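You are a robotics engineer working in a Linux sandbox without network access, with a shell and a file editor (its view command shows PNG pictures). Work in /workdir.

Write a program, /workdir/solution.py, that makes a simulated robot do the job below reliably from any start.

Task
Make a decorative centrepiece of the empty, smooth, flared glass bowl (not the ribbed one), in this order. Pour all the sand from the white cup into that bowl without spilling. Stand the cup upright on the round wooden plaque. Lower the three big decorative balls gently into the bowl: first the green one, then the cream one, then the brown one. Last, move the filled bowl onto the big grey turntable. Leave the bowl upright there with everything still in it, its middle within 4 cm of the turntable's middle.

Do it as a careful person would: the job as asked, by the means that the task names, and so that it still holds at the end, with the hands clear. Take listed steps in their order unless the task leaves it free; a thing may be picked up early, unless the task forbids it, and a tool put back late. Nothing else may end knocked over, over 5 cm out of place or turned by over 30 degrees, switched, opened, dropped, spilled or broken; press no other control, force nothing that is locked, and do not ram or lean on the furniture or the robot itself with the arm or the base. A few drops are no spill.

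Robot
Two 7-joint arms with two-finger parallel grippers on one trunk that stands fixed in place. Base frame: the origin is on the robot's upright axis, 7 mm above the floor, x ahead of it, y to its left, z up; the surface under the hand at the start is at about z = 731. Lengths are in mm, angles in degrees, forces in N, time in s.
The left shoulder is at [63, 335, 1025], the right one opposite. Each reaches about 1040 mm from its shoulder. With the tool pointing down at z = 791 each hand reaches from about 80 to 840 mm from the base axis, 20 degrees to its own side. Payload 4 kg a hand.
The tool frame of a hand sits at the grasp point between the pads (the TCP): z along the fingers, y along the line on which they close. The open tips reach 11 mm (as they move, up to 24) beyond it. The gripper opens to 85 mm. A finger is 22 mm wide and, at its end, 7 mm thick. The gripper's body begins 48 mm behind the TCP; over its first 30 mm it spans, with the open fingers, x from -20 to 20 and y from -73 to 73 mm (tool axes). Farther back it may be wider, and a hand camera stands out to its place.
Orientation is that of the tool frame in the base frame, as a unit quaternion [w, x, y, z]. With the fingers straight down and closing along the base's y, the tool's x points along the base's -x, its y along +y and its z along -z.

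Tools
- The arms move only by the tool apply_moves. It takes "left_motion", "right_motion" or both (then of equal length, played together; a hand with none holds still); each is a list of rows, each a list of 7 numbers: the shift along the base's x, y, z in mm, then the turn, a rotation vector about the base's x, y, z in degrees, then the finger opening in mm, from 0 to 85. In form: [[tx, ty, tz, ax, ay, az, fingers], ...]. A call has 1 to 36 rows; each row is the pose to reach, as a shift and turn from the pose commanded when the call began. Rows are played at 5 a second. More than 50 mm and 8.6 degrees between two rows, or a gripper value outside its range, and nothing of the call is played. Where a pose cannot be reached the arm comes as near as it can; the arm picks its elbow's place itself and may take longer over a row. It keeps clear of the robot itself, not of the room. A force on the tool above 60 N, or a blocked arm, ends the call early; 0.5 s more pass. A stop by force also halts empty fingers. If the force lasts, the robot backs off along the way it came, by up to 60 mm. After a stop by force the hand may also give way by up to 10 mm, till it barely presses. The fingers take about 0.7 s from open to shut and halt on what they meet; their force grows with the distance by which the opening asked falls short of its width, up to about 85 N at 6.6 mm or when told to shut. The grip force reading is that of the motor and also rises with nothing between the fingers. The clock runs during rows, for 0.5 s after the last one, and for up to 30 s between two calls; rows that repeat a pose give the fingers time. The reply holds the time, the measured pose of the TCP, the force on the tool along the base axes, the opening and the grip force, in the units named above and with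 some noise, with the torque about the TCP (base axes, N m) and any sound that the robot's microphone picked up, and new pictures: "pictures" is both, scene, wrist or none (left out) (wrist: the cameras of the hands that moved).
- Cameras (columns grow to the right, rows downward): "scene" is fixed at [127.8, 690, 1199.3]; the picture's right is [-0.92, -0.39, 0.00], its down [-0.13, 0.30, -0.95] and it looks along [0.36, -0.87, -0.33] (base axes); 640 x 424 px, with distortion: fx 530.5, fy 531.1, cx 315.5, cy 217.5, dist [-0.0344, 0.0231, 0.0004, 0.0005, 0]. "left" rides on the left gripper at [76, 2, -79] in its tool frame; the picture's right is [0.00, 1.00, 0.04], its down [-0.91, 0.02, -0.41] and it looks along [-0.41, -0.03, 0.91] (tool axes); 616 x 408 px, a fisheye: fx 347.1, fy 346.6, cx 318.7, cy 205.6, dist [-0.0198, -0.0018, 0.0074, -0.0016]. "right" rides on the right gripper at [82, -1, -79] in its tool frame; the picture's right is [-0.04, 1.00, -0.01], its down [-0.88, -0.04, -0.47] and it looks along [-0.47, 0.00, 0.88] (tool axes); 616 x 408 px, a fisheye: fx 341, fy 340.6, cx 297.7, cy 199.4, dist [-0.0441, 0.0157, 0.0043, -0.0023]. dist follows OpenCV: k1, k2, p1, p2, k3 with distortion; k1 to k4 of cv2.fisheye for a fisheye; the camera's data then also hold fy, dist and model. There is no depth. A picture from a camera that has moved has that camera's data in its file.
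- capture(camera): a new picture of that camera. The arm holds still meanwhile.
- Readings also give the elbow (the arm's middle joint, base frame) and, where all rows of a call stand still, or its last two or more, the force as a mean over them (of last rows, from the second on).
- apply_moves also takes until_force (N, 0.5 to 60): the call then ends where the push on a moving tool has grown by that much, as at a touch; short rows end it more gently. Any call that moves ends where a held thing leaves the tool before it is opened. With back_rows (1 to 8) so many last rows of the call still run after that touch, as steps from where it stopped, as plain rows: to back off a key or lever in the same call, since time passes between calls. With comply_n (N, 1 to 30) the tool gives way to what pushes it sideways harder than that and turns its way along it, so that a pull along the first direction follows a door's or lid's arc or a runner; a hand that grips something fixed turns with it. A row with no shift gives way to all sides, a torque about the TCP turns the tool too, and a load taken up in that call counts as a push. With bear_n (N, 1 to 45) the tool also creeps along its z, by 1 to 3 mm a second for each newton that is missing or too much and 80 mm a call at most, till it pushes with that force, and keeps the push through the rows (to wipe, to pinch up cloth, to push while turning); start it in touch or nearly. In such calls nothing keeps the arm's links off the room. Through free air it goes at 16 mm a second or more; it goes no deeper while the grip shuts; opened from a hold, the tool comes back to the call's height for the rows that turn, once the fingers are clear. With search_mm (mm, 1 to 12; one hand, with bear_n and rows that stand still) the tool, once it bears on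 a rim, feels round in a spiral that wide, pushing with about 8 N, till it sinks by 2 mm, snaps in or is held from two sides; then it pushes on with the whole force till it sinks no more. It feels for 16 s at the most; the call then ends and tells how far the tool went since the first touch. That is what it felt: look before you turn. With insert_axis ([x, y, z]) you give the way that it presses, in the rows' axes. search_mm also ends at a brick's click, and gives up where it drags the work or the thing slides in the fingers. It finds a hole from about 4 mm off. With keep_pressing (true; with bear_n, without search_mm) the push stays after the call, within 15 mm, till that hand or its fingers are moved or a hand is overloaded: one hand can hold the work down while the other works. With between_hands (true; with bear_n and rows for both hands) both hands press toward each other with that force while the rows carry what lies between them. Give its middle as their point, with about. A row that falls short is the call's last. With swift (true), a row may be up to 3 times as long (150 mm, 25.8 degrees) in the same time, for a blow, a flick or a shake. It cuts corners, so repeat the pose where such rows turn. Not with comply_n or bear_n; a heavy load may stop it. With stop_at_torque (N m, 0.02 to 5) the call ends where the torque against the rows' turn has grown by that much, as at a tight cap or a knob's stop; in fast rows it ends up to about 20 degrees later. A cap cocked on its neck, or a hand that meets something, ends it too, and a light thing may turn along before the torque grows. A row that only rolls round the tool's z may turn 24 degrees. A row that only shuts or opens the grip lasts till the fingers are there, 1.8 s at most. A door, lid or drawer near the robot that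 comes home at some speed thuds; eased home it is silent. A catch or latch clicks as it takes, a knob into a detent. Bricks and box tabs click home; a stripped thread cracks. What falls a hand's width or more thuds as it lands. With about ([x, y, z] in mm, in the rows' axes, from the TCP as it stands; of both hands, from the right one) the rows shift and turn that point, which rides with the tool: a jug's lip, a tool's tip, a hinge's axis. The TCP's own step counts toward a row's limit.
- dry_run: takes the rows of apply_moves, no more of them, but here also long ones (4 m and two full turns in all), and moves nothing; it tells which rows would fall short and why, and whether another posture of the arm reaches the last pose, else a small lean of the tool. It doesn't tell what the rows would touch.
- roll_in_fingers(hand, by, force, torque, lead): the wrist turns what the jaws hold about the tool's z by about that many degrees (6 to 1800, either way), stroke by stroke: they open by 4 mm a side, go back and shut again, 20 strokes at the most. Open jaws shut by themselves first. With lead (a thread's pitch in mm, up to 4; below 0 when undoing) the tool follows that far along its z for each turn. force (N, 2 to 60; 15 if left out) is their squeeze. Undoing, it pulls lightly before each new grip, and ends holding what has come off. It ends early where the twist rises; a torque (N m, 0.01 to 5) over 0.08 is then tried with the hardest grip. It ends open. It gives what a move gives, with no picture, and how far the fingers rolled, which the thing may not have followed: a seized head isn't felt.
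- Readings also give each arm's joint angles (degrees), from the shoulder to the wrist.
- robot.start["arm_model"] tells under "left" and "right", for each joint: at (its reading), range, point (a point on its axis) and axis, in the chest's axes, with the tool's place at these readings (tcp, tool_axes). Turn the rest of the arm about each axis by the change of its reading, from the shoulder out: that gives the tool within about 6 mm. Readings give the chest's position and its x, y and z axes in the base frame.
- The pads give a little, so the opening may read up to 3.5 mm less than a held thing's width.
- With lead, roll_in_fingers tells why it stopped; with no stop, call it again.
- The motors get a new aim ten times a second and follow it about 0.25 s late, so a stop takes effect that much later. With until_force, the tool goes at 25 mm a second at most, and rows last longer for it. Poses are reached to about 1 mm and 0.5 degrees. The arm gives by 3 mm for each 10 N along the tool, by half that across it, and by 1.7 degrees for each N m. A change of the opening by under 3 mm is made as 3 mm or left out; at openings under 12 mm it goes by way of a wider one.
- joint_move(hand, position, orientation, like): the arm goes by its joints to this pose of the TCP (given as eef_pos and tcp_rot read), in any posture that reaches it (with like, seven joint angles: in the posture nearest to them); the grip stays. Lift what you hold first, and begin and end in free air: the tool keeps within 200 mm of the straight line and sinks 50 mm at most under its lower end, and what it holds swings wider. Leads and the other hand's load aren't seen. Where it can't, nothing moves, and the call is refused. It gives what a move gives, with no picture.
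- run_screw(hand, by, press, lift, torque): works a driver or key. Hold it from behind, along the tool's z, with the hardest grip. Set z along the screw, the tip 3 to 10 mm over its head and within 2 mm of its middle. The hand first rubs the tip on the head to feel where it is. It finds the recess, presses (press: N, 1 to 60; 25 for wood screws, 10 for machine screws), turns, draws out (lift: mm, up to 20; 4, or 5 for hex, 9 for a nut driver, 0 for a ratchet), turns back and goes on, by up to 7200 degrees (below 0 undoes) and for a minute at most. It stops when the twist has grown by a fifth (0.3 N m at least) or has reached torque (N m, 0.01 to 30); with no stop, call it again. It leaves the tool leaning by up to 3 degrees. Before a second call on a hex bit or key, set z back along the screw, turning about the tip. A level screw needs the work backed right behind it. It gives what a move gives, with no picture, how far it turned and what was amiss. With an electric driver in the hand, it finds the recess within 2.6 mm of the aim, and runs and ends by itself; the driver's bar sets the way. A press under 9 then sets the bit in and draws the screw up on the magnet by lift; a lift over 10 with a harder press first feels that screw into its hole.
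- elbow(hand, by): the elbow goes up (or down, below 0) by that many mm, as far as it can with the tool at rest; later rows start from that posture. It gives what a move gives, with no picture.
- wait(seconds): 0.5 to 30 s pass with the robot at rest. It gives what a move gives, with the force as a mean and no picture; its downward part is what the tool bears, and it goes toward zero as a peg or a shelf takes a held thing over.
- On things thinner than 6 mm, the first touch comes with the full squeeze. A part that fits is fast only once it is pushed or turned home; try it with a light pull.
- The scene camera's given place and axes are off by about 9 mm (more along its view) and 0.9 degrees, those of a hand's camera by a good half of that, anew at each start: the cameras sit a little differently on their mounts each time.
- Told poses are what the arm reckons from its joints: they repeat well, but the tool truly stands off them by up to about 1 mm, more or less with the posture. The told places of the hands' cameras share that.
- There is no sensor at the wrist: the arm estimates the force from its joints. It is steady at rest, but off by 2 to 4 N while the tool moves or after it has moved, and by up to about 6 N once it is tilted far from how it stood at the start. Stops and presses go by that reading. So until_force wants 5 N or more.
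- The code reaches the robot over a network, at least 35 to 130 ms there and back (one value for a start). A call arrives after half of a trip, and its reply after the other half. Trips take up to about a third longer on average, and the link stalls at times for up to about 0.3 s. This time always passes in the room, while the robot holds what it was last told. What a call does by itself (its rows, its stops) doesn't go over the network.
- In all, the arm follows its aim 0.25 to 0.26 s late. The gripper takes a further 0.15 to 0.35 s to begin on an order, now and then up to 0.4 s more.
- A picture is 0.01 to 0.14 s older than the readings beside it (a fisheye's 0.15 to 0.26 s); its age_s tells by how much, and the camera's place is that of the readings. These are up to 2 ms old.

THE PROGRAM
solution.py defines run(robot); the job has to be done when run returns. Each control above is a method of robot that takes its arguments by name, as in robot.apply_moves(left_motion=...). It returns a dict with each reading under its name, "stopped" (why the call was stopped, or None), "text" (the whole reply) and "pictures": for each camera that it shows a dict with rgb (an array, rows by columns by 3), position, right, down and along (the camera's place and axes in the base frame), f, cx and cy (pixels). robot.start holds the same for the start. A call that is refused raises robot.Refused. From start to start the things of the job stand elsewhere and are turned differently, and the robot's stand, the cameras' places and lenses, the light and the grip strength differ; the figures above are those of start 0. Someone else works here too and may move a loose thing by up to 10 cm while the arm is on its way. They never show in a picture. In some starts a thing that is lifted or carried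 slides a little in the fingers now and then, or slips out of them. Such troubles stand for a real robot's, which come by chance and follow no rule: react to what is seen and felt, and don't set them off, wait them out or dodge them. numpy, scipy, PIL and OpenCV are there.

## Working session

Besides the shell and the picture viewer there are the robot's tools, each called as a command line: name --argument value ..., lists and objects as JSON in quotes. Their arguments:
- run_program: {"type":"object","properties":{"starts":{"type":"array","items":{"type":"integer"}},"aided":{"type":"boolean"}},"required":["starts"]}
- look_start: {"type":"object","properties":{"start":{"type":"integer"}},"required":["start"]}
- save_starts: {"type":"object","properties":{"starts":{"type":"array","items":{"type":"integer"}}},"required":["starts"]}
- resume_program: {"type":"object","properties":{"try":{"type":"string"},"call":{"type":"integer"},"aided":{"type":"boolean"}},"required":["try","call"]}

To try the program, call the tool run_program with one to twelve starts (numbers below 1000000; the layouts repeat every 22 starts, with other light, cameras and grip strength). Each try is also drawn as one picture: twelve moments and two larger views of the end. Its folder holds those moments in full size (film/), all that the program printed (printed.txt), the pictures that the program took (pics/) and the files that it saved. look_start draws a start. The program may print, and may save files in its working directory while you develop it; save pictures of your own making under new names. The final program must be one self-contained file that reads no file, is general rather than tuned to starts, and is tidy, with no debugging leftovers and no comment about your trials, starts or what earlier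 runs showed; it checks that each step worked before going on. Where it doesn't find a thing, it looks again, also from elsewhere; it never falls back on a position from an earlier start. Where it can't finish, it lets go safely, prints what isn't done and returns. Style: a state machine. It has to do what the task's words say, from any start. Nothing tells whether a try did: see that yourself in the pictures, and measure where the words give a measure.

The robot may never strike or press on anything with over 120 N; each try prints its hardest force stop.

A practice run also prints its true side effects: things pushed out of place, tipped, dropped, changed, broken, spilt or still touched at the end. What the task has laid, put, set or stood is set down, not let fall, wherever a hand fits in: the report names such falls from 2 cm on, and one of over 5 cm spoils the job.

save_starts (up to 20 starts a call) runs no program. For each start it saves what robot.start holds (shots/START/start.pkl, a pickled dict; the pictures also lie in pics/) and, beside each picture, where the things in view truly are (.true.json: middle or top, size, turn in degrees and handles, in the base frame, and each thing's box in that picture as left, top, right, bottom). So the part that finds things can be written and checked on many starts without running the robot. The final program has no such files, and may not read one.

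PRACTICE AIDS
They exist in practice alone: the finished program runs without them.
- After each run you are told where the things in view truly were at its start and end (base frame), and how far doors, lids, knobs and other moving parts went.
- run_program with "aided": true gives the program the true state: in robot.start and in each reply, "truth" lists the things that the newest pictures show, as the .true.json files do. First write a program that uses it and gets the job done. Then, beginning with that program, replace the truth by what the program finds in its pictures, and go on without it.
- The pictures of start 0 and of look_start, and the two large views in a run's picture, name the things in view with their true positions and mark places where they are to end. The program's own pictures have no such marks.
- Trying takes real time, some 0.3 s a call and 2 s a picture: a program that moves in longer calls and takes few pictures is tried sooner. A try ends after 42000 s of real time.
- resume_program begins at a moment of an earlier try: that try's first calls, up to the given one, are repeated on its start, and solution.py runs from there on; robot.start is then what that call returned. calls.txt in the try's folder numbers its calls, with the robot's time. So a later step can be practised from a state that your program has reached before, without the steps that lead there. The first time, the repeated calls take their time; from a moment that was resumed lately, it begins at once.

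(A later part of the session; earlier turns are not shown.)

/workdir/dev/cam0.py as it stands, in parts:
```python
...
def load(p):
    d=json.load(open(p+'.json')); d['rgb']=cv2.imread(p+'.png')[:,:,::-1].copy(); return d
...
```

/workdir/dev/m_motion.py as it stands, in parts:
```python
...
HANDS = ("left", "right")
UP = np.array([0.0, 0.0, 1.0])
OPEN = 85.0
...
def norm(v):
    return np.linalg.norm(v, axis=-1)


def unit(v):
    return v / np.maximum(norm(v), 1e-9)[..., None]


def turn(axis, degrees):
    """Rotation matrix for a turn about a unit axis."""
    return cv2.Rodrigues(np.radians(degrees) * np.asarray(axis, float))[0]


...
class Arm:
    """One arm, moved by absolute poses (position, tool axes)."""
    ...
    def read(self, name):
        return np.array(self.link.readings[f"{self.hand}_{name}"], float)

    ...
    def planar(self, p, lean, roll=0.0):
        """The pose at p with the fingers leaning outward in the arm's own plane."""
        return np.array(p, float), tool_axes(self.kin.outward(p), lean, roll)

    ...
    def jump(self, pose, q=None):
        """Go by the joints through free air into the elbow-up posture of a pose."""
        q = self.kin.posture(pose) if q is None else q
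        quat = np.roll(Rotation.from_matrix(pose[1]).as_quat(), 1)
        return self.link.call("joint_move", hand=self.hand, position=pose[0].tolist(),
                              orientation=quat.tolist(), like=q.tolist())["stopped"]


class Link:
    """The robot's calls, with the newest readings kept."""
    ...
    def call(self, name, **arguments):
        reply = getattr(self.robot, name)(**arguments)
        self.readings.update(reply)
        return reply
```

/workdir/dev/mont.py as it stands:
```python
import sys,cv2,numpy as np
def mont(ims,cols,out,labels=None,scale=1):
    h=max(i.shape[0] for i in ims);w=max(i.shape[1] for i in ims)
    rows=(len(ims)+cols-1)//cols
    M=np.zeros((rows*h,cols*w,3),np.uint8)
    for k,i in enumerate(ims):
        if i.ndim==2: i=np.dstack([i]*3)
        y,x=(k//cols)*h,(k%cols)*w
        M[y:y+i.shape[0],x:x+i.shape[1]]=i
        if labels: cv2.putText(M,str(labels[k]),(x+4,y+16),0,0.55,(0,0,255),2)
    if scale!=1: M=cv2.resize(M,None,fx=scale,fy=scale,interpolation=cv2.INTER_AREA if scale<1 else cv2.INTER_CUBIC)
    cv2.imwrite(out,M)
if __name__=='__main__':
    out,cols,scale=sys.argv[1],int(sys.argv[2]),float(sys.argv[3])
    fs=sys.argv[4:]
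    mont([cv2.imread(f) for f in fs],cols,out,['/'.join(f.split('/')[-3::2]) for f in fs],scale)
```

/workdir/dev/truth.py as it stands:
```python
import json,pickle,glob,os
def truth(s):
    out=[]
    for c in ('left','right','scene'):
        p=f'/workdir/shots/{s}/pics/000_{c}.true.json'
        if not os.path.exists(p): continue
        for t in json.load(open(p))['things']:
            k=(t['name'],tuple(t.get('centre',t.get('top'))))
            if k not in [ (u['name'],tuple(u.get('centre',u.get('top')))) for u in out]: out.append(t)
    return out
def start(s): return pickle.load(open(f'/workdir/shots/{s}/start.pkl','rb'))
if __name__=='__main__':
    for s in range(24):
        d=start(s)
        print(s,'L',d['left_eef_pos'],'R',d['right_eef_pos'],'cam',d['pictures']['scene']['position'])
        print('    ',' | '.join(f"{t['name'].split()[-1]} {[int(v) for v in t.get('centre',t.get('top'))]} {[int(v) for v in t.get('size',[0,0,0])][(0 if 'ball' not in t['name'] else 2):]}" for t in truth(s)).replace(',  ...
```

View /workdir/v/a.png

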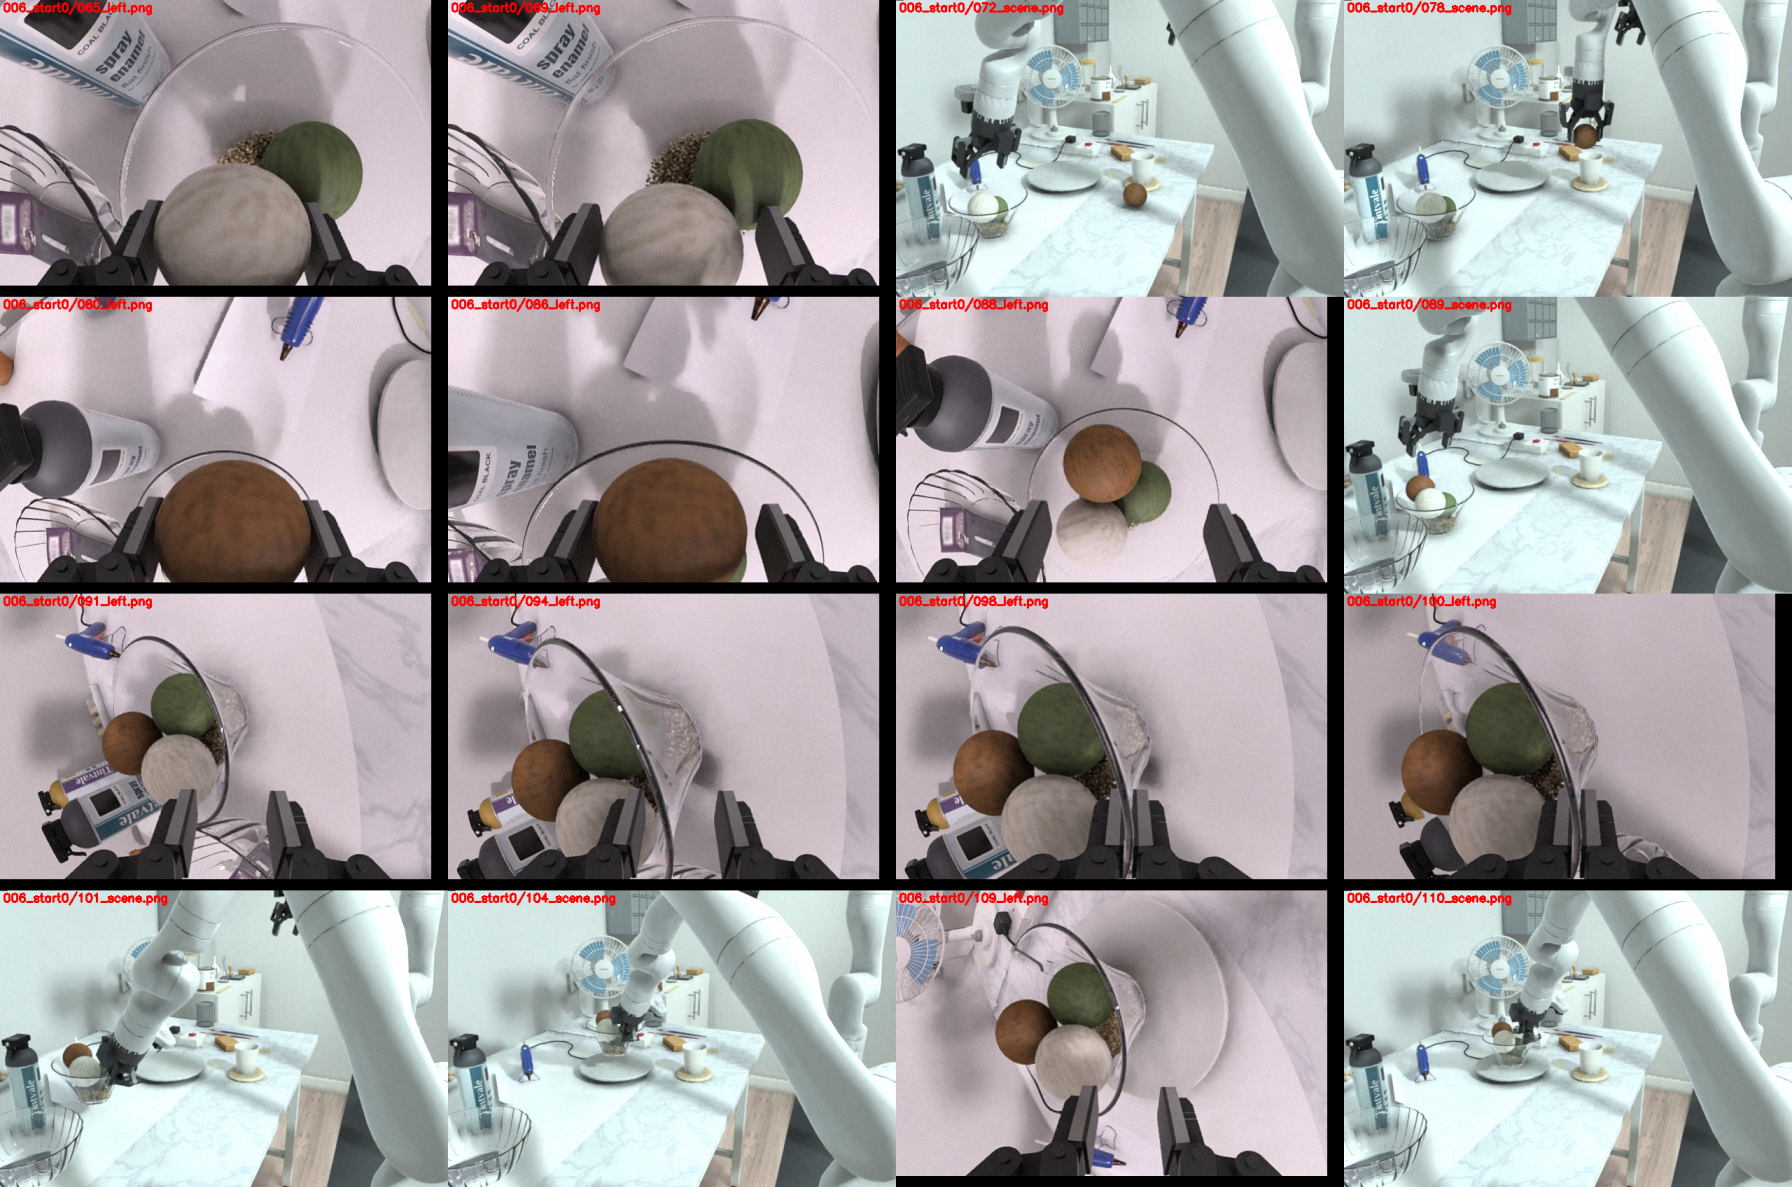

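```bash
cd /workdir && cat > dev/e4.py <<'EOF'

SURVEY = {
    "right": [((600, -120), 35, 60), ((620, -330), 30, -60), ((430, -330), 45, 0), ((330, -620), 5, -80)],
    "left": [((400, 430), 20, 0), ((640, 320), 30, -70), ((690, 50), 30, 20), ((600, -190), 40, 80),
             ((400, -150), 35, -20), ((450, 90), 50, -10)],
}
def run(robot):
    link=Link(robot)
    for h in ('right','left'):
        a=Arm(link,h)
        for i,(xy,lean,roll) in enumerate(SURVEY[h]):
            pose=a.planar([*xy,1130],lean,roll)
            why=a.jump(pose)
            link.call('wait',seconds=0.5)
            link.call('capture',camera=h)
            if why or norm(a.pose[0]-pose[0])>3: print(h,i,why,a.pose[0])
EOF
cat dev/m_motion.py dev/e4.py > solution.py
```

```text
(no output)
```

run_program --starts '[0,1,2,3,4,8,9,13,15,17,20,21]' --aided true

```text
start 0: the program ran to its end; ended at 68 s after 30 calls; force stops 0; side effects: none; picture: runs/007_start0/film.png
truly, at the start (base frame, mm): sand cup middle [356.0, 110.0, 773.0], turned -59.0 degrees; flared bowl middle [702.0, 85.0, 777.0], turned -89.0 degrees; round wooden plaque middle [468.0, -310.0, 737.0], turned 144.0 degrees; decorative ball middle [499.0, 85.0, 764.0], turned -19.0 degrees; decorative ball middle [397.0, -9.0, 764.0], turned -86.0 degrees; decorative ball middle [438.0, -167.0, 764.0], turned -60.0 degrees; turntable top [699.0, -238.0, 757.0], turned -89.0 degrees
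truly, at the end (base frame, mm): sand cup middle [356.0, 110.0, 773.0], turned -59.0 degrees; flared bowl middle [702.0, 85.0, 777.0], turned -89.0 degrees; round wooden plaque middle [468.0, -310.0, 737.0], turned 144.0 degrees; decorative ball middle [499.0, 85.0, 764.0], turned -19.0 degrees; decorative ball middle [397.0, -9.0, 764.0], turned -86.0 degrees; decorative ball middle [438.0, -167.0, 764.0], turned -60.0 degrees; turntable top [699.0, -238.0, 757.0], turned -89.0 degrees; black can trigger middle [818.0, 202.0, 926.0], turned to -0.0 degrees (shut 0.0, open 17.0)
truly, parts that move: turntable plate turns from 0 (shut) to 360 (open) degrees: 0 at the start, 0 to 0 on the way, 0 at the end; black can trigger turns from 0 (shut) to 17 (open) degrees: -0 at the start, -0 to -0 on the way, -0 at the end; outlet switch turns from -14 (shut) to 14 (open) degrees: 14 at the start, 14 to 14 on the way, 14 at the end; loaded glue stick slides from 0 (shut) to 97 (open) mm: 29.2 at the start, 29.2 to 29.2 on the way, 29.2 at the end; gold can trigger turns from 0 (shut) to 17 (open) degrees: -0 at the start, -0 to -0 on the way, -0 at the end

start 1: the program ran to its end; ended at 69 s after 30 calls; force stops 0; side effects: none; picture: runs/007_start1/film.png
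truly, at the start (base frame, mm): sand cup middle [521.0, 453.0, 832.0], turned -45.0 degrees; flared bowl middle [798.0, 64.0, 836.0], turned -93.0 degrees; round wooden plaque middle [502.0, -293.0, 794.0], turned -35.0 degrees; decorative ball middle [552.0, 124.0, 823.0], turned -155.0 degrees; decorative ball middle [483.0, -4.0, 823.0], turned -79.0 degrees; decorative ball middle [505.0, -136.0, 823.0], turned -93.0 degrees; turntable top [768.0, -276.0, 815.0], turned -93.0 degrees
truly, at the end (base frame, mm): sand cup middle [521.0, 453.0, 832.0], turned -45.0 degrees; flared bowl middle [798.0, 64.0, 836.0], turned -93.0 degrees; round wooden plaque middle [502.0, -293.0, 794.0], turned -35.0 degrees; decorative ball middle [552.0, 124.0, 823.0], turned -155.0 degrees; decorative ball middle [483.0, -4.0, 823.0], turned -79.0 degrees; decorative ball middle [505.0, -136.0, 823.0], turned -93.0 degrees; turntable top [768.0, -276.0, 815.0], turned -93.0 degrees
truly, parts that move: turntable plate turns from 0 (shut) to 360 (open) degrees: 0 at the start, 0 to 0 on the way, 0 at the end; outlet switch turns from -14 (shut) to 14 (open) degrees: 14 at the start, 14 to 14 on the way, 14 at the end; black can trigger turns from 0 (shut) to 17 (open) degrees: -0 at the start, -0 to -0 on the way, -0 at the end

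start 2: the program ran to its end; ended at 67 s after 30 calls; force stops 0; side effects: none; picture: runs/007_start2/film.png
truly, at the start (base frame, mm): sand cup middle [425.0, 90.0, 788.0], turned 12.0 degrees; flared bowl middle [675.0, -70.0, 792.0], turned 178.0 degrees; round wooden plaque middle [495.0, -464.0, 752.0], turned -25.0 degrees; decorative ball middle [549.0, 77.0, 779.0], turned -20.0 degrees; decorative ball middle [459.0, -91.0, 779.0], turned -79.0 degrees; decorative ball middle [498.0, -245.0, 779.0], turned -5.0 degrees; turntable top [716.0, -337.0, 772.0], turned -94.0 degrees; black can trigger middle [790.0, -190.0, 941.0], turned to -0.0 degrees (shut 0.0, open 17.0); ribbed bowl middle [765.0, 190.0, 789.0], turned -94.0 degrees; black spray paint can middle [761.0, -182.0, 857.0], turned 165.0 degrees
truly, at the end (base frame, mm): sand cup middle [425.0, 90.0, 788.0], turned 12.0 degrees; flared bowl middle [675.0, -70.0, 792.0], turned 178.0 degrees; round wooden plaque middle [495.0, -464.0, 752.0], turned -25.0 degrees; decorative ball middle [549.0, 77.0, 779.0], turned -20.0 degrees; decorative ball middle [459.0, -91.0, 779.0], turned -79.0 degrees; decorative ball middle [498.0, -245.0, 779.0], turned -5.0 degrees; turntable top [716.0, -337.0, 772.0], turned -94.0 degrees
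truly, parts that move: black can trigger turns from 0 (shut) to 17 (open) degrees: -0 at the start, -0 to -0 on the way, -0 at the end; turntable plate turns from 0 (shut) to 360 (open) degrees: 0 at the start, 0 to 0 on the way, 0 at the end

start 3: the program ran to its end; ended at 68 s after 30 calls; force stops 0; side effects: none; picture: runs/007_start3/film.png
truly, at the start (base frame, mm): sand cup middle [290.0, 545.0, 852.0], turned -24.0 degrees; flared bowl middle [724.0, 153.0, 857.0], turned -84.0 degrees; round wooden plaque middle [429.0, -296.0, 814.0], turned -10.0 degrees; decorative ball middle [539.0, 233.0, 843.0], turned 111.0 degrees; decorative ball middle [416.0, 81.0, 843.0], turned -75.0 degrees; decorative ball middle [557.0, -143.0, 843.0], turned 161.0 degrees; turntable top [749.0, -197.0, 836.0], turned -84.0 degrees
truly, at the end (base frame, mm): sand cup middle [290.0, 545.0, 852.0], turned -24.0 degrees; flared bowl middle [724.0, 153.0, 857.0], turned -84.0 degrees; round wooden plaque middle [429.0, -296.0, 814.0], turned -10.0 degrees; decorative ball middle [539.0, 233.0, 843.0], turned 111.0 degrees; decorative ball middle [416.0, 81.0, 843.0], turned -75.0 degrees; decorative ball middle [557.0, -143.0, 843.0], turned 161.0 degrees; turntable top [749.0, -197.0, 836.0], turned -84.0 degrees
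truly, parts that move: turntable plate turns from 0 (shut) to 360 (open) degrees: 0 at the start, 0 to 0 on the way, 0 at the end; outlet switch turns from -14 (shut) to 14 (open) degrees: 14 at the start, 14 to 14 on the way, 14 at the end; black can trigger turns from 0 (shut) to 17 (open) degrees: -0 at the start, -0 to -0 on the way, -0 at the end; loaded glue stick slides from 0 (shut) to 106 (open) mm: 31.7 at the start, 31.7 to 31.7 on the way, 31.7 at the end; wire stand turns from 0 (shut) to 60 (open) degrees: 0.1 at the start, 0.1 to 0.1 on the way, 0.1 at the end; glue gun trigger turns from 0 (shut) to 18 (open) degrees: -0 at the start, -0 to -0 on the way, -0 at the end

start 4: the program ran to its end; ended at 69 s after 30 calls; force stops 0; side effects: none; picture: runs/007_start4/film.png
truly, at the start (base frame, mm): sand cup middle [423.0, 418.0, 845.0], turned -151.0 degrees; flared bowl middle [730.0, 113.0, 850.0], turned -86.0 degrees; round wooden plaque middle [404.0, -362.0, 807.0], turned -117.0 degrees; decorative ball middle [526.0, 156.0, 836.0], turned -10.0 degrees; decorative ball middle [421.0, 115.0, 836.0], turned 153.0 degrees; decorative ball middle [501.0, -176.0, 836.0], turned 38.0 degrees; turntable top [740.0, -237.0, 828.0], turned -86.0 degrees
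truly, at the end (base frame, mm): sand cup middle [423.0, 418.0, 845.0], turned -151.0 degrees; flared bowl middle [730.0, 113.0, 850.0], turned -86.0 degrees; round wooden plaque middle [404.0, -362.0, 807.0], turned -117.0 degrees; decorative ball middle [526.0, 156.0, 836.0], turned -10.0 degrees; decorative ball middle [421.0, 115.0, 836.0], turned 153.0 degrees; decorative ball middle [501.0, -176.0, 836.0], turned 38.0 degrees; turntable top [740.0, -237.0, 828.0], turned -86.0 degrees; sanding block middle [649.0, -589.0, 816.0], turned 1.0 degrees
truly, parts that move: turntable plate turns from 0 (shut) to 360 (open) degrees: 0 at the start, 0 to 0 on the way, 0 at the end; outlet switch turns from -14 (shut) to 14 (open) degrees: 14 at the start, 14 to 14 on the way, 14 at the end; black can trigger turns from 0 (shut) to 17 (open) degrees: -0 at the start, -0 to -0 on the way, -0 at the end; loaded glue stick slides from 0 (shut) to 105 (open) mm: 31.6 at the start, 31.6 to 31.6 on the way, 31.6 at the end; wire stand turns from 0 (shut) to 60 (open) degrees: 0.3 at the start, 0.3 to 0.3 on the way, 0.3 at the end; glue gun trigger turns from 0 (shut) to 18 (open) degrees: -0 at the start, -0 to -0 on the way, -0 at the end

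start 8: the program ran to its end; ended at 67 s after 30 calls; force stops 0; side effects: none; picture: runs/007_start8/film.png
truly, at the start (base frame, mm): sand cup middle [567.0, 251.0, 840.0], turned -110.0 degrees; flared bowl middle [742.0, 49.0, 845.0], turned -94.0 degrees; round wooden plaque middle [377.0, -431.0, 802.0], turned -166.0 degrees; decorative ball middle [546.0, 125.0, 831.0], turned 41.0 degrees; decorative ball middle [368.0, 64.0, 831.0], turned 86.0 degrees; decorative ball middle [427.0, -198.0, 831.0], turned 56.0 degrees; turntable top [707.0, -300.0, 824.0], turned -94.0 degrees
truly, at the end (base frame, mm): sand cup middle [567.0, 251.0, 840.0], turned -110.0 degrees; flared bowl middle [742.0, 49.0, 845.0], turned -94.0 degrees; round wooden plaque middle [377.0, -431.0, 802.0], turned -166.0 degrees; decorative ball middle [546.0, 125.0, 831.0], turned 41.0 degrees; decorative ball middle [368.0, 64.0, 831.0], turned 86.0 degrees; decorative ball middle [427.0, -198.0, 831.0], turned 56.0 degrees; turntable top [707.0, -300.0, 824.0], turned -94.0 degrees; sanding block middle [583.0, -626.0, 811.0], turned 14.0 degrees; black can trigger middle [837.0, 159.0, 1007.0], turned to -0.0 degrees (shut 0.0, open 17.0); art brush middle [606.0, -700.0, 800.0], turned 10.0 degrees
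truly, parts that move: turntable plate turns from 0 (shut) to 360 (open) degrees: 0 at the start, 0 to 0 on the way, 0 at the end; black can trigger turns from 0 (shut) to 17 (open) degrees: -0 at the start, -0 to -0 on the way, -0 at the end; outlet switch turns from -14 (shut) to 14 (open) degrees: 14 at the start, 14 to 14 on the way, 14 at the end; loaded glue stick slides from 0 (shut) to 106 (open) mm: 31.7 at the start, 31.7 to 31.7 on the way, 31.7 at the end

start 9: the program ran to its end; ended at 68 s after 30 calls; force stops 0; side effects: none; picture: runs/007_start9/film.png
truly, at the start (base frame, mm): sand cup middle [457.0, 309.0, 770.0], turned -125.0 degrees; flared bowl middle [776.0, 55.0, 774.0], turned -95.0 degrees; round wooden plaque middle [528.0, -323.0, 735.0], turned 129.0 degrees; decorative ball middle [622.0, 226.0, 761.0], turned 83.0 degrees; decorative ball middle [486.0, 122.0, 761.0], turned -41.0 degrees; decorative ball middle [568.0, -191.0, 761.0], turned -93.0 degrees; turntable top [736.0, -258.0, 754.0], turned -95.0 degrees
truly, at the end (base frame, mm): sand cup middle [457.0, 309.0, 770.0], turned -125.0 degrees; flared bowl middle [776.0, 55.0, 774.0], turned -95.0 degrees; round wooden plaque middle [528.0, -323.0, 735.0], turned 129.0 degrees; decorative ball middle [622.0, 226.0, 761.0], turned 83.0 degrees; decorative ball middle [486.0, 122.0, 761.0], turned -41.0 degrees; decorative ball middle [568.0, -191.0, 761.0], turned -93.0 degrees; turntable top [736.0, -258.0, 754.0], turned -95.0 degrees
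truly, parts that move: turntable plate turns from 0 (shut) to 360 (open) degrees: -0 at the start, -0 to -0 on the way, -0 at the end; outlet switch turns from -14 (shut) to 14 (open) degrees: 14 at the start, 14 to 14 on the way, 14 at the end; black can trigger turns from 0 (shut) to 17 (open) degrees: -0 at the start, -0 to -0 on the way, -0 at the end

start 13: the program ran to its end; ended at 67 s after 30 calls; force stops 0; side effects: none; picture: runs/007_start13/film.png
truly, at the start (base frame, mm): sand cup middle [511.0, 484.0, 816.0], turned -79.0 degrees; flared bowl middle [725.0, 158.0, 820.0], turned -88.0 degrees; round wooden plaque middle [495.0, -227.0, 778.0], turned -96.0 degrees; decorative ball middle [537.0, 276.0, 807.0], turned -111.0 degrees; decorative ball middle [406.0, 199.0, 807.0], turned -179.0 degrees; decorative ball middle [453.0, -50.0, 807.0], turned -38.0 degrees; turntable top [725.0, -182.0, 799.0], turned -88.0 degrees
truly, at the end (base frame, mm): sand cup middle [511.0, 484.0, 816.0], turned -79.0 degrees; flared bowl middle [725.0, 158.0, 820.0], turned -88.0 degrees; round wooden plaque middle [495.0, -227.0, 778.0], turned -96.0 degrees; decorative ball middle [537.0, 276.0, 807.0], turned -111.0 degrees; decorative ball middle [406.0, 199.0, 807.0], turned -179.0 degrees; decorative ball middle [453.0, -50.0, 807.0], turned -38.0 degrees; turntable top [725.0, -182.0, 799.0], turned -88.0 degrees
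truly, parts that move: turntable plate turns from 0 (shut) to 360 (open) degrees: -0 at the start, -0 to -0 on the way, -0 at the end; outlet switch turns from -14 (shut) to 14 (open) degrees: 14 at the start, 14 to 14 on the way, 14 at the end; black can trigger turns from 0 (shut) to 17 (open) degrees: -0 at the start, -0 to -0 on the way, -0 at the end; loaded glue stick slides from 0 (shut) to 102 (open) mm: 30.7 at the start, 30.7 to 30.7 on the way, 30.7 at the end; glue gun trigger turns from 0 (shut) to 18 (open) degrees: -0 at the start, -0 to -0 on the way, -0 at the end; wire stand turns from 0 (shut) to 60 (open) degrees: 0.4 at the start, 0.4 to 0.4 on the way, 0.4 at the end

start 15: the program ran to its end; ended at 68 s after 30 calls; force stops 0; side effects: none; picture: runs/007_start15/film.png
truly, at the start (base frame, mm): sand cup middle [399.0, 434.0, 771.0], turned 120.0 degrees; flared bowl middle [760.0, 135.0, 775.0], turned -87.0 degrees; round wooden plaque middle [472.0, -295.0, 735.0], turned -121.0 degrees; decorative ball middle [538.0, 207.0, 762.0], turned 101.0 degrees; decorative ball middle [481.0, 40.0, 762.0], turned -81.0 degrees; decorative ball middle [526.0, -106.0, 762.0], turned 70.0 degrees; turntable top [767.0, -187.0, 756.0], turned -87.0 degrees
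truly, at the end (base frame, mm): sand cup middle [399.0, 434.0, 771.0], turned 120.0 degrees; flared bowl middle [760.0, 135.0, 775.0], turned -87.0 degrees; round wooden plaque middle [472.0, -295.0, 735.0], turned -121.0 degrees; decorative ball middle [538.0, 207.0, 762.0], turned 101.0 degrees; decorative ball middle [481.0, 40.0, 762.0], turned -81.0 degrees; decorative ball middle [526.0, -106.0, 762.0], turned 70.0 degrees; turntable top [767.0, -187.0, 756.0], turned -87.0 degrees
truly, parts that move: turntable plate turns from 0 (shut) to 360 (open) degrees: 0 at the start, 0 to 0 on the way, 0 at the end; outlet switch turns from -14 (shut) to 14 (open) degrees: 14 at the start, 14 to 14 on the way, 14 at the end; black can trigger turns from 0 (shut) to 17 (open) degrees: -0 at the start, -0 to -0 on the way, -0 at the end

start 17: the program ran to its end; ended at 68 s after 30 calls; force stops 0; side effects: none; picture: runs/007_start17/film.png
truly, at the start (base frame, mm): sand cup middle [473.0, 370.0, 748.0], turned -156.0 degrees; flared bowl middle [729.0, 4.0, 752.0], turned -95.0 degrees; round wooden plaque middle [519.0, -322.0, 714.0], turned -147.0 degrees; decorative ball middle [570.0, 25.0, 740.0], turned -22.0 degrees; decorative ball middle [443.0, -29.0, 740.0], turned -95.0 degrees; decorative ball middle [468.0, -152.0, 740.0], turned 94.0 degrees; turntable top [694.0, -302.0, 733.0], turned -95.0 degrees
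truly, at the end (base frame, mm): sand cup middle [473.0, 370.0, 748.0], turned -156.0 degrees; flared bowl middle [729.0, 4.0, 752.0], turned -95.0 degrees; round wooden plaque middle [519.0, -322.0, 714.0], turned -147.0 degrees; decorative ball middle [570.0, 25.0, 740.0], turned -22.0 degrees; decorative ball middle [443.0, -29.0, 740.0], turned -95.0 degrees; decorative ball middle [468.0, -152.0, 740.0], turned 94.0 degrees; turntable top [694.0, -302.0, 733.0], turned -95.0 degrees
truly, parts that move: black can trigger turns from 0 (shut) to 17 (open) degrees: -0 at the start, -0 to -0 on the way, -0 at the end; turntable plate turns from 0 (shut) to 360 (open) degrees: 0 at the start, 0 to 0 on the way, 0 at the end

start 20: the program ran to its end; ended at 67 s after 30 calls; force stops 0; side effects: none; picture: runs/007_start20/film.png
truly, at the start (base frame, mm): sand cup middle [495.0, 259.0, 772.0], turned -111.0 degrees; flared bowl middle [700.0, -7.0, 776.0], turned 172.0 degrees; round wooden plaque middle [366.0, -404.0, 736.0], turned 110.0 degrees; decorative ball middle [533.0, 104.0, 763.0], turned -85.0 degrees; decorative ball middle [431.0, 83.0, 763.0], turned 95.0 degrees; decorative ball middle [458.0, -197.0, 763.0], turned -120.0 degrees; turntable top [681.0, -269.0, 757.0], turned -94.0 degrees
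truly, at the end (base frame, mm): sand cup middle [495.0, 259.0, 772.0], turned -111.0 degrees; flared bowl middle [700.0, -7.0, 776.0], turned 172.0 degrees; round wooden plaque middle [366.0, -404.0, 736.0], turned 110.0 degrees; decorative ball middle [533.0, 104.0, 763.0], turned -85.0 degrees; decorative ball middle [431.0, 83.0, 763.0], turned 95.0 degrees; decorative ball middle [458.0, -197.0, 763.0], turned -120.0 degrees; turntable top [681.0, -269.0, 757.0], turned -94.0 degrees; sanding block middle [530.0, -572.0, 745.0], turned -51.0 degrees
truly, parts that move: black can trigger turns from 0 (shut) to 17 (open) degrees: -0 at the start, -0 to -0 on the way, -0 at the end; turntable plate turns from 0 (shut) to 360 (open) degrees: -0 at the start, -0 to -0 on the way, -0 at the end; outlet switch turns from -14 (shut) to 14 (open) degrees: 14 at the start, 14 to 14 on the way, 14 at the end; gold can trigger turns from 0 (shut) to 17 (open) degrees: -0 at the start, -0 to -0 on the way, -0 at the end; loaded glue stick slides from 0 (shut) to 97 (open) mm: 29 at the start, 29 to 29 on the way, 29 at the end

start 21: the program ran to its end; ended at 68 s after 30 calls; force stops 0; side effects: none; picture: runs/007_start21/film.png
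truly, at the start (base frame, mm): sand cup middle [532.0, 427.0, 752.0], turned 179.0 degrees; flared bowl middle [698.0, 54.0, 757.0], turned -92.0 degrees; round wooden plaque middle [501.0, -271.0, 718.0], turned 20.0 degrees; decorative ball middle [543.0, 260.0, 744.0], turned 45.0 degrees; decorative ball middle [391.0, 58.0, 744.0], turned -23.0 degrees; decorative ball middle [417.0, -129.0, 744.0], turned -49.0 degrees; turntable top [679.0, -256.0, 738.0], turned -92.0 degrees
truly, at the end (base frame, mm): sand cup middle [532.0, 427.0, 752.0], turned 179.0 degrees; flared bowl middle [698.0, 54.0, 757.0], turned -92.0 degrees; round wooden plaque middle [501.0, -271.0, 718.0], turned 20.0 degrees; decorative ball middle [543.0, 260.0, 744.0], turned 45.0 degrees; decorative ball middle [391.0, 58.0, 744.0], turned -23.0 degrees; decorative ball middle [417.0, -129.0, 744.0], turned -49.0 degrees; turntable top [679.0, -256.0, 738.0], turned -92.0 degrees; black can trigger middle [821.0, 172.0, 900.0], turned to -0.0 degrees (shut 0.0, open 17.0)
truly, parts that move: turntable plate turns from 0 (shut) to 360 (open) degrees: 0 at the start, 0 to 0 on the way, 0 at the end; black can trigger turns from 0 (shut) to 17 (open) degrees: -0 at the start, -0 to -0 on the way, -0 at the end; outlet switch turns from -14 (shut) to 14 (open) degrees: 14 at the start, 14 to 14 on the way, 14 at the end; loaded glue stick slides from 0 (shut) to 93 (open) mm: 28 at the start, 28 to 28 on the way, 28 at the end
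```

```bash
cd /workdir; python3 dev/mont.py v/a.png 4 0.72 runs/007_start17/pics/0{0[1-9],[1-9]?}_*.png $(ls runs/007_start21/pics/0{0[1-9],[1-9]?}_*.png | sed -n '2p;4p;6,9p') 2>&1 | tail -2; ls runs/007_start17/pics | tr '\n' ' '
```

```text
000_left.json 000_left.png 000_right.json 000_right.png 000_scene.json 000_scene.png 004_right.json 004_right.png 008_right.json 008_right.png 012_right.json 012_right.png 016_right.json 016_right.png 020_left.json 020_left.png 024_left.json 024_left.png 028_left.json 028_left.png 032_left.json 032_left.png 036_left.json 036_left.png 039_left.json 039_left.png 
```

View /workdir/v/a.png

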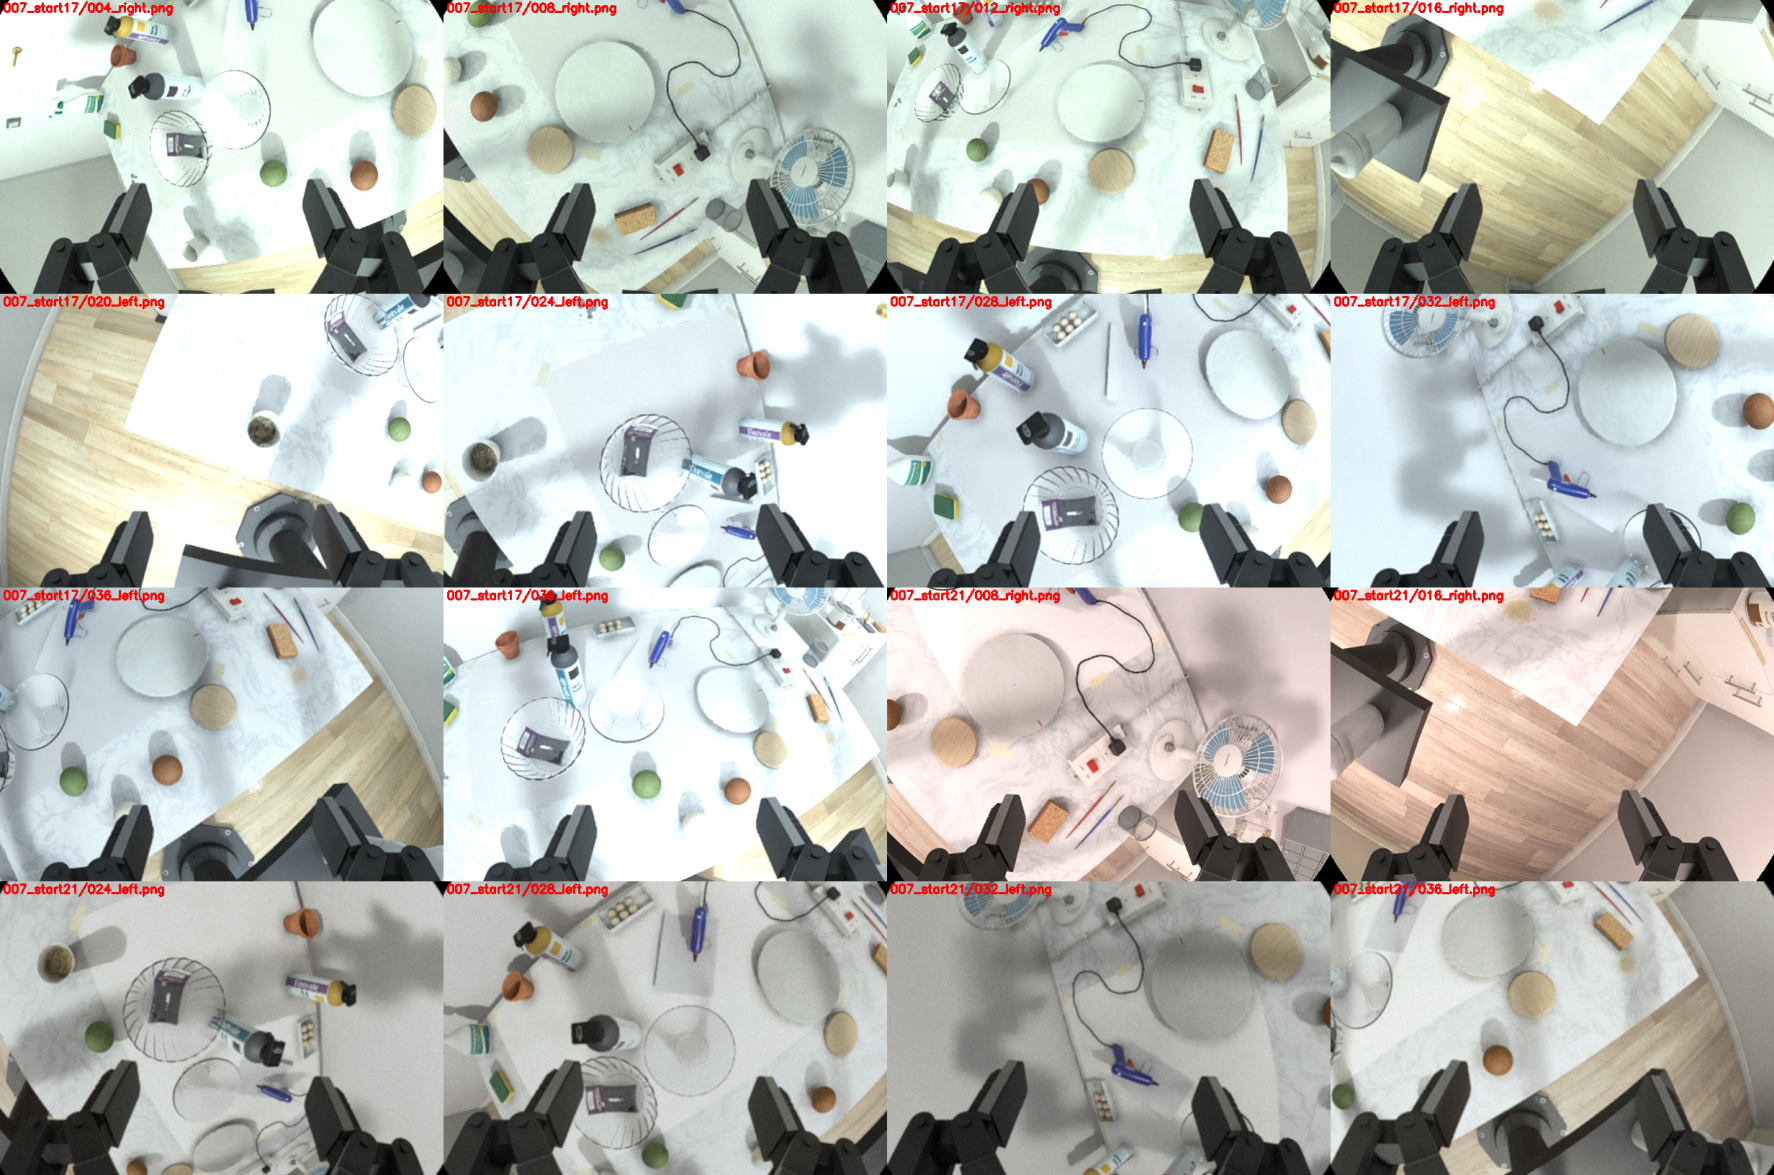

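```bash
cd /workdir && cat > dev/m_view.py <<'EOF'


# ---------------------------------------------------------------- pictures

def tip_reach(opening):
    """How far the finger tips stand beyond the TCP."""
    return 24.0 - 13.0 * (opening / OPEN) ** 2.5


def sample(image, uv):
    """Values of an image at pixel positions of any shape; 0 outside."""
    flat = uv.reshape(-1, 2).astype(np.float32)
    grid = np.pad(flat, ((0, -len(flat) % 256), (0, 0))).reshape(-1, 256, 2)
    values = cv2.remap(image, grid, None, cv2.INTER_LINEAR)
    return values.reshape(-1, *image.shape[2:])[:len(flat)].reshape(uv.shape[:-1] + image.shape[2:])


def blur(image, sigma):
    return cv2.GaussianBlur(image, (0, 0), sigma)


def ramp(x, low, high):
    return np.clip((x - low) / (high - low), 0, 1)


def circle(centres, radius, normals, count):
    """Points round circles with the given centres and unit normals."""
    a = unit(np.cross(normals, [0.6, 0.8, 0.013]))
    b = np.cross(normals, a)
    angles = np.linspace(0, 2 * np.pi, count, endpoint=False)[:, None]
    return centres[..., None, :] + radius * (a[..., None, :] * np.cos(angles) + b[..., None, :] * np.sin(angles))


def sphere_outline(centres, radius, eye, count):
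    sight = centres - eye
    sine = np.minimum(radius / norm(sight), 0.98)[..., None]
    return circle(centres - radius * sine * unit(sight), (radius * np.sqrt(1 - sine ** 2))[..., None], unit(sight), count)


class View:
    """A picture of a hand camera. The mount holds that camera's error: shift (mm) and turn (degrees)."""

    def __init__(self, picture, hand, mount, tool_pose, opening):
        self.hand, self.mount = hand, mount
        self.rgb = np.ascontiguousarray(picture["rgb"], np.uint8)
        self.told_eye = np.array(picture["position"], float)
        self.told_axes = Rotation.from_matrix(np.array([picture[k] for k in ("right", "down", "along")]).T).as_matrix()
        self.focal = np.array([picture["f"], picture.get("fy", picture["f"])], np.float32)
        self.middle = np.array([picture["cx"], picture["cy"]], np.float32)
        self.dist = np.array(picture["dist"], np.float32)

        soft = blur(self.rgb.astype(np.float32), 1.0)
        self.clear = np.ones(soft.shape[:2], np.float32)
        self.hide_fingers(tool_pose, opening)
        seen = soft[self.clear > 0]
        level = seen.mean(1)
        white = np.median(seen[level >= np.median(level)], axis=0)
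        self.soft = soft / white
        logs = np.log((blur(soft, 1.0) + 4) / (white + 4))
        self.light, self.red, self.yellow = logs.mean(2), logs[..., 0] - logs[..., 1], logs[..., 1] - logs[..., 2]
        gy, gx = np.gradient(self.soft, axis=(0, 1))
        self.tensor = np.dstack([(gx * gx - gy * gy).mean(2), (2 * gx * gy).mean(2), (gx * gx + gy * gy).mean(2)])
        self.grain = max(float(np.sqrt(np.percentile(self.tensor[..., 2][soft.min(2) < 245], 30))), 0.0015)
        self.cache = {}

    def hide(self, points, border=5):
        """Leave out the part of the picture that these points span."""
        ahead = unit(points - self.eye) @ self.axes[:, 2] > 0.2
        if ahead.sum() >= 3:
            hull = cv2.convexHull(np.round(self.project(points[ahead])).astype(np.int32))
            cv2.fillConvexPoly(self.clear, hull, 0)
            cv2.polylines(self.clear, [hull], True, 0, 2 * border)

    def hide_fingers(self, tool_pose, opening):
        half, tip = opening / 2, tip_reach(opening)
        pad = [(x, half + y, tip + z) for x in (-11, 11) for y, z in ((0, 0), (8, 0), (16, -22), (22, -42), (0, -42))]
        links = [(x, y, z) for x in (-20, 20) for y, z in
                 ((half, tip - 40), (half + 32, tip - 42), (75, -62), (20, -62), (half, -62))]
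        for part in (pad, links):
            for side in (-1, 1):
                self.hide(tool_pose[0] + (np.array(part) * [1, side, 1]) @ tool_pose[1].T, border=9)

    @property
    def eye(self):
        return self.told_eye + self.told_axes @ self.mount[:3]

    @property
    def axes(self):
        return self.told_axes @ turn(self.mount[3:], 1.0)

    def project(self, points):
        local = ((points - self.eye) @ self.axes).astype(np.float32)
        across = np.hypot(local[..., 0], local[..., 1]) + 1e-6
        angle = np.arctan2(across, local[..., 2])
        square, k = np.minimum(angle * angle, 1.5), self.dist
        bent = angle * (1 + square * (k[0] + square * (k[1] + square * (k[2] + square * k[3]))))
        return local[..., :2] * (bent / across)[..., None] * self.focal + self.middle

    def sight_lines(self, uv):
        """Unit rays in the camera's own axes."""
        flat = (uv - self.middle) / self.focal
        bent, k = norm(flat) + 1e-9, self.dist
        angle = bent
        for _ in range(8):
            square = np.minimum(angle * angle, 1.5)
            angle = bent / (1 + square * (k[0] + square * (k[1] + square * (k[2] + square * k[3]))))
        return np.c_[flat * (np.sin(angle) / bent)[:, None], np.cos(angle)].astype(float)

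    def edge_field(self, sigma):
        """Direction of the edges within about sigma pixels, as a double-angle vector up to 1 long."""
        sigma = 1.5 ** round(np.log(max(sigma, 0.7)) / np.log(1.5))
        if sigma not in self.cache:
            tensor = blur(self.tensor, sigma)
            self.cache[sigma] = tensor[..., :2] / (tensor[..., 2:] + 2 * self.grain ** 2)
        return self.cache[sigma]

    def colour_map(self, colour):
        if colour not in self.cache:
            self.cache[colour] = colour(self).astype(np.float32)
        return self.cache[colour]


def match_features(views):
    """Rays to the same spot from two views each: (view indices, rays in the cameras' own axes)."""
    sift = cv2.SIFT_create(900, contrastThreshold=0.012, enable_precise_upscale=True)
    features = []
    for view in views:
        mask = cv2.erode(view.clear.astype(np.uint8), np.ones((15, 15), np.uint8))
        points, codes = sift.detectAndCompute(cv2.cvtColor(view.rgb, cv2.COLOR_RGB2GRAY), mask)
        features.append((view.sight_lines(cv2.KeyPoint_convert(points)), np.sqrt(codes)) if len(points) > 8 else None)
    pairs, rays = [], []
    for i, first in enumerate(features):
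        for j, second in enumerate(features[:i]):
            if first is None or second is None or norm(views[i].eye - views[j].eye) < 40:
                continue
            for best, rival in cv2.BFMatcher().knnMatch(first[1], second[1], k=2):
                if best.distance < 0.85 * rival.distance:
                    pairs.append((i, j))
                    rays.append((first[0][best.queryIdx], second[0][best.trainIdx]))
    return np.array(pairs, int).reshape(-1, 2), np.array(rays).reshape(-1, 2, 3)


def calibrate(views, mounts):
    """Find how the cameras truly sit, so that rays to the same spots meet. Returns those spots."""
    pairs, rays = match_features(views)

    def meet():
        eyes, axes = np.array([v.eye for v in views])[pairs], np.array([v.axes for v in views])[pairs]
        a, b = np.einsum("nkij,nkj->kni", axes, rays)
        base, cross = eyes[:, 1] - eyes[:, 0], np.cross(a, b)
        depths = [np.sum(np.cross(base, r) * cross, 1) / (norm(cross) ** 2 + 1e-9) for r in (b, a)]
        pixels = 345 * np.sum(base * cross, 1) / np.hypot(norm(np.cross(base, a)), norm(np.cross(base, b)))
        return pixels, np.minimum(*depths), eyes[:, 0] + depths[0][:, None] * a

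    def residuals(x):
        mounts["left"][:], mounts["right"][:] = x[:6], x[6:]
        pixels = meet()[0] / 0.5
        return np.r_[np.sign(pixels) * np.sqrt(np.log1p(pixels ** 2)), x / np.tile([3, 3, 3, 0.35, 0.35, 0.35], 2)]

    x = np.zeros(12)
    for limit in (14.0, 4.0, 1.5):
        pixels, depth, _ = meet()
        good = (np.abs(pixels) < limit) & (depth > 120) & (depth < 2500)
        pairs, rays = pairs[good], rays[good]
        x = least_squares(residuals, x, x_scale=np.tile([8, 8, 8, 1, 1, 1], 2), max_nfev=40).x
        residuals(x)
    return meet()[2]
EOF
cat > dev/off.py <<'EOF'
import sys,glob,json,time,os
sys.path.insert(0,'/workdir/dev')
from truth import truth,start
from mont import mont
for m in ('m_motion','m_view','m_things'):
    f=f'/workdir/dev/{m}.py'
    if os.path.exists(f): exec(compile(open(f).read(),f,'exec'))
np.set_printoptions(precision=1,suppress=True,linewidth=200)
def loadpic(p):
    d=json.load(open(p[:-4]+'.json')); d['rgb']=cv2.imread(p)[:,:,::-1].copy(); return d
def camR(p): return np.array([p[k] for k in ('right','down','along')]).T
def survey_views(s,run='007'):
    st=start(s); mounts={h:np.zeros(6) for h in HANDS}; V=[]
    for f in sorted(glob.glob(f'/workdir/runs/{run}_start{s}/pics/*.png')):
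        h=f[:-4].split('_')[-1]
        if h=='scene': continue
        p0=st['pictures'][h]; p=p0 if '/000_' in f else loadpic(f)
        M=camR(p)@camR(p0).T; R0=Rotation.from_quat(np.roll(st[h+'_tcp_rot'],-1)).as_matrix()
        V.append(View(p,h,mounts[h],(np.array(p['position'])+M@(np.array(st[h+'_eef_pos'])-p0['position']),M@R0),85))
    return V,mounts
def tr(s):
    T=truth(s%22); g=lambda n:[t for t in T if t['name']==n]
    o={}
    for k,n in (('cup','sand cup'),('bowl','flared bowl'),('plaque','round wooden plaque')):
        t=g(n)[0]; o[k]=np.array([*t['centre'][:2],t['foot_top_z'][1],np.mean(t['size'][:2])/2])
    for k,t in zip(('green ball','cream ball','brown ball'),g('decorative ball')): o[k]=np.array([*t['centre'],t['size'][0]/2])
    t=g('turntable')[0]; o['turntable']=np.array([*t['top'],t['size'][0]/2]); o['z0']=g('sand cup')[0]['foot_top_z'][0]
    return o
SS=[0,1,2,3,4,8,9,13,15,17,20,21]
EOF
cat > dev/t1.py <<'EOF'
from off import *
np.set_printoptions(precision=2)
C={}
for s in SS:
    t=time.time();V,m=survey_views(s);P=calibrate(V,m);T=tr(s)
    z=P[(P[:,2]>600)&(P[:,2]<900),2];zz=np.arange(600,900.);h=np.exp(-((z[:,None]-zz)/3)**2/2).sum(0)
    print(s,len(P),m['left'],m['right'],'z0',zz[h.argmax()]-T['z0'],round(h.max()),round(time.time()-t,1),round(V[0].grain,4),round(V[1].grain,4))
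    T['sand']=T['cup']-[0,0,60,12];T['table']=np.array([*(T['green ball'][:2]+T['bowl'][:2])/2,T['z0'],20])
    for k in ('green ball','cream ball','brown ball','plaque','sand','turntable','table'):
        for v in V:
            if k=='sand' and unit(v.eye-T[k][:3])[2]<0.96: continue
            uv=v.project(circle(T[k][:3],T[k][3]*0.55,UP,16))
            if sample(v.clear,uv).min()>0.9: C.setdefault(k,[]).append([np.median(sample(a,uv)) for a in (v.light,v.red,v.yellow)])
for k,c in C.items(): print(k,len(c),*np.percentile(c,[0,5,50,95,100],axis=0).T)
EOF
cd dev && python3 t1.py
```

```text
0 964 [-1.92 -4.94  7.42 -0.14  0.23 -0.12] [-1.5  -1.34  1.96  0.2  -0.21 -0.23] z0 4.0 123 2.5 0.0052 0.0059
1 888 [ 1.2  -1.99 -7.14  0.19  0.35 -0.02] [11.61  2.71 -2.5   0.06  0.53 -0.01] z0 0.0 154 2.2 0.004 0.0041
2 1036 [ 0.38 -1.5  -1.94 -0.2   0.29  0.33] [0.81 1.28 7.15 0.21 0.03 0.25] z0 17.0 146 2.4 0.0036 0.0048
3 673 [ -2.13 -10.25  -1.49   0.14  -0.04   0.06] [ 6.67  0.87  6.46 -0.21  0.4   0.07] z0 -1.0 124 2.1 0.0037 0.0034
4 590 [ 1.71  0.25  1.65 -0.1  -0.15  0.31] [ 3.54  3.2  -7.24  0.01 -0.37 -0.23] z0 -2.0 83 2.0 0.0043 0.0034
8 686 [-1.09 -0.82 13.5  -0.34  0.15  0.15] [ 3.09  5.04 -2.3   0.04 -0.24 -0.11] z0 4.0 145 2.0 0.0036 0.003
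9 1297 [ 4.47 -5.6  -1.29 -0.19 -0.3  -0.02] [  3.69   0.4  -11.73   0.25   0.27  -0.71] z0 2.0 182 2.1 0.0048 0.0035
13 827 [ 3.93  1.33 -4.11  0.47 -0.3   0.1 ] [ 0.78  2.76 14.12  0.07  0.18  0.57] z0 3.0 133 1.9 0.0046 0.0032
15 1977 [ 1.12 -4.17  0.52 -0.23 -0.02 -0.3 ] [-0.52  4.41 -1.51  0.49  0.   -0.22] z0 0.0 419 2.2 0.0043 0.0037
17 1370 [ 0.91 -2.84 -6.59 -0.31 -0.4  -0.09] [-0.1   0.12 -3.99 -0.12  0.12 -0.25] z0 31.0 155 2.0 0.0045 0.004
20 1032 [  8.3    1.29 -13.1    0.06   0.46  -0.25] [ -3.06   5.43 -16.26   0.19  -0.56   0.67] z0 2.0 170 2.2 0.0033 0.0033
21 1224 [-0.63  1.26  4.02  0.28  0.19 -0.48] [-3.   -0.63 -5.02  0.06  0.33  0.43] z0 1.0 154 2.1 0.0044 0.0042
green ball 79 [-1.1  -0.99 -0.72 -0.52 -0.42] [-0.18 -0.14 -0.1  -0.07 -0.04] [0.3  0.31 0.39 0.47 0.49]
cream ball 63 [-1.03 -0.14 -0.01  0.07  0.1 ] [-0.06 -0.01  0.02  0.03  0.06] [-0.03 -0.    0.05  0.09  0.11]
brown ball 92 [-1.07 -1.   -0.79 -0.56 -0.51] [0.27 0.29 0.35 0.39 0.42] [0.2  0.25 0.36 0.53 0.61]
plaque 86 [-0.39 -0.35 -0.21 -0.08 -0.  ] [0.02 0.06 0.1  0.14 0.17] [0.09 0.14 0.18 0.22 0.26]
sand 12 [-1.31 -1.27 -1.   -0.72 -0.7 ] [0.01 0.05 0.13 0.14 0.14] [0.18 0.18 0.28 0.36 0.38]
turntable 95 [-0.27 -0.2  -0.04  0.02  0.04] [-0.06 -0.03 -0.    0.01  0.05] [-0.    0.    0.02  0.03  0.04]
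table 102 [-0.31 -0.27 -0.02  0.12  0.19] [-0.06 -0.05  0.    0.02  0.04] [-0.1  -0.06  0.    0.02  0.03]
```

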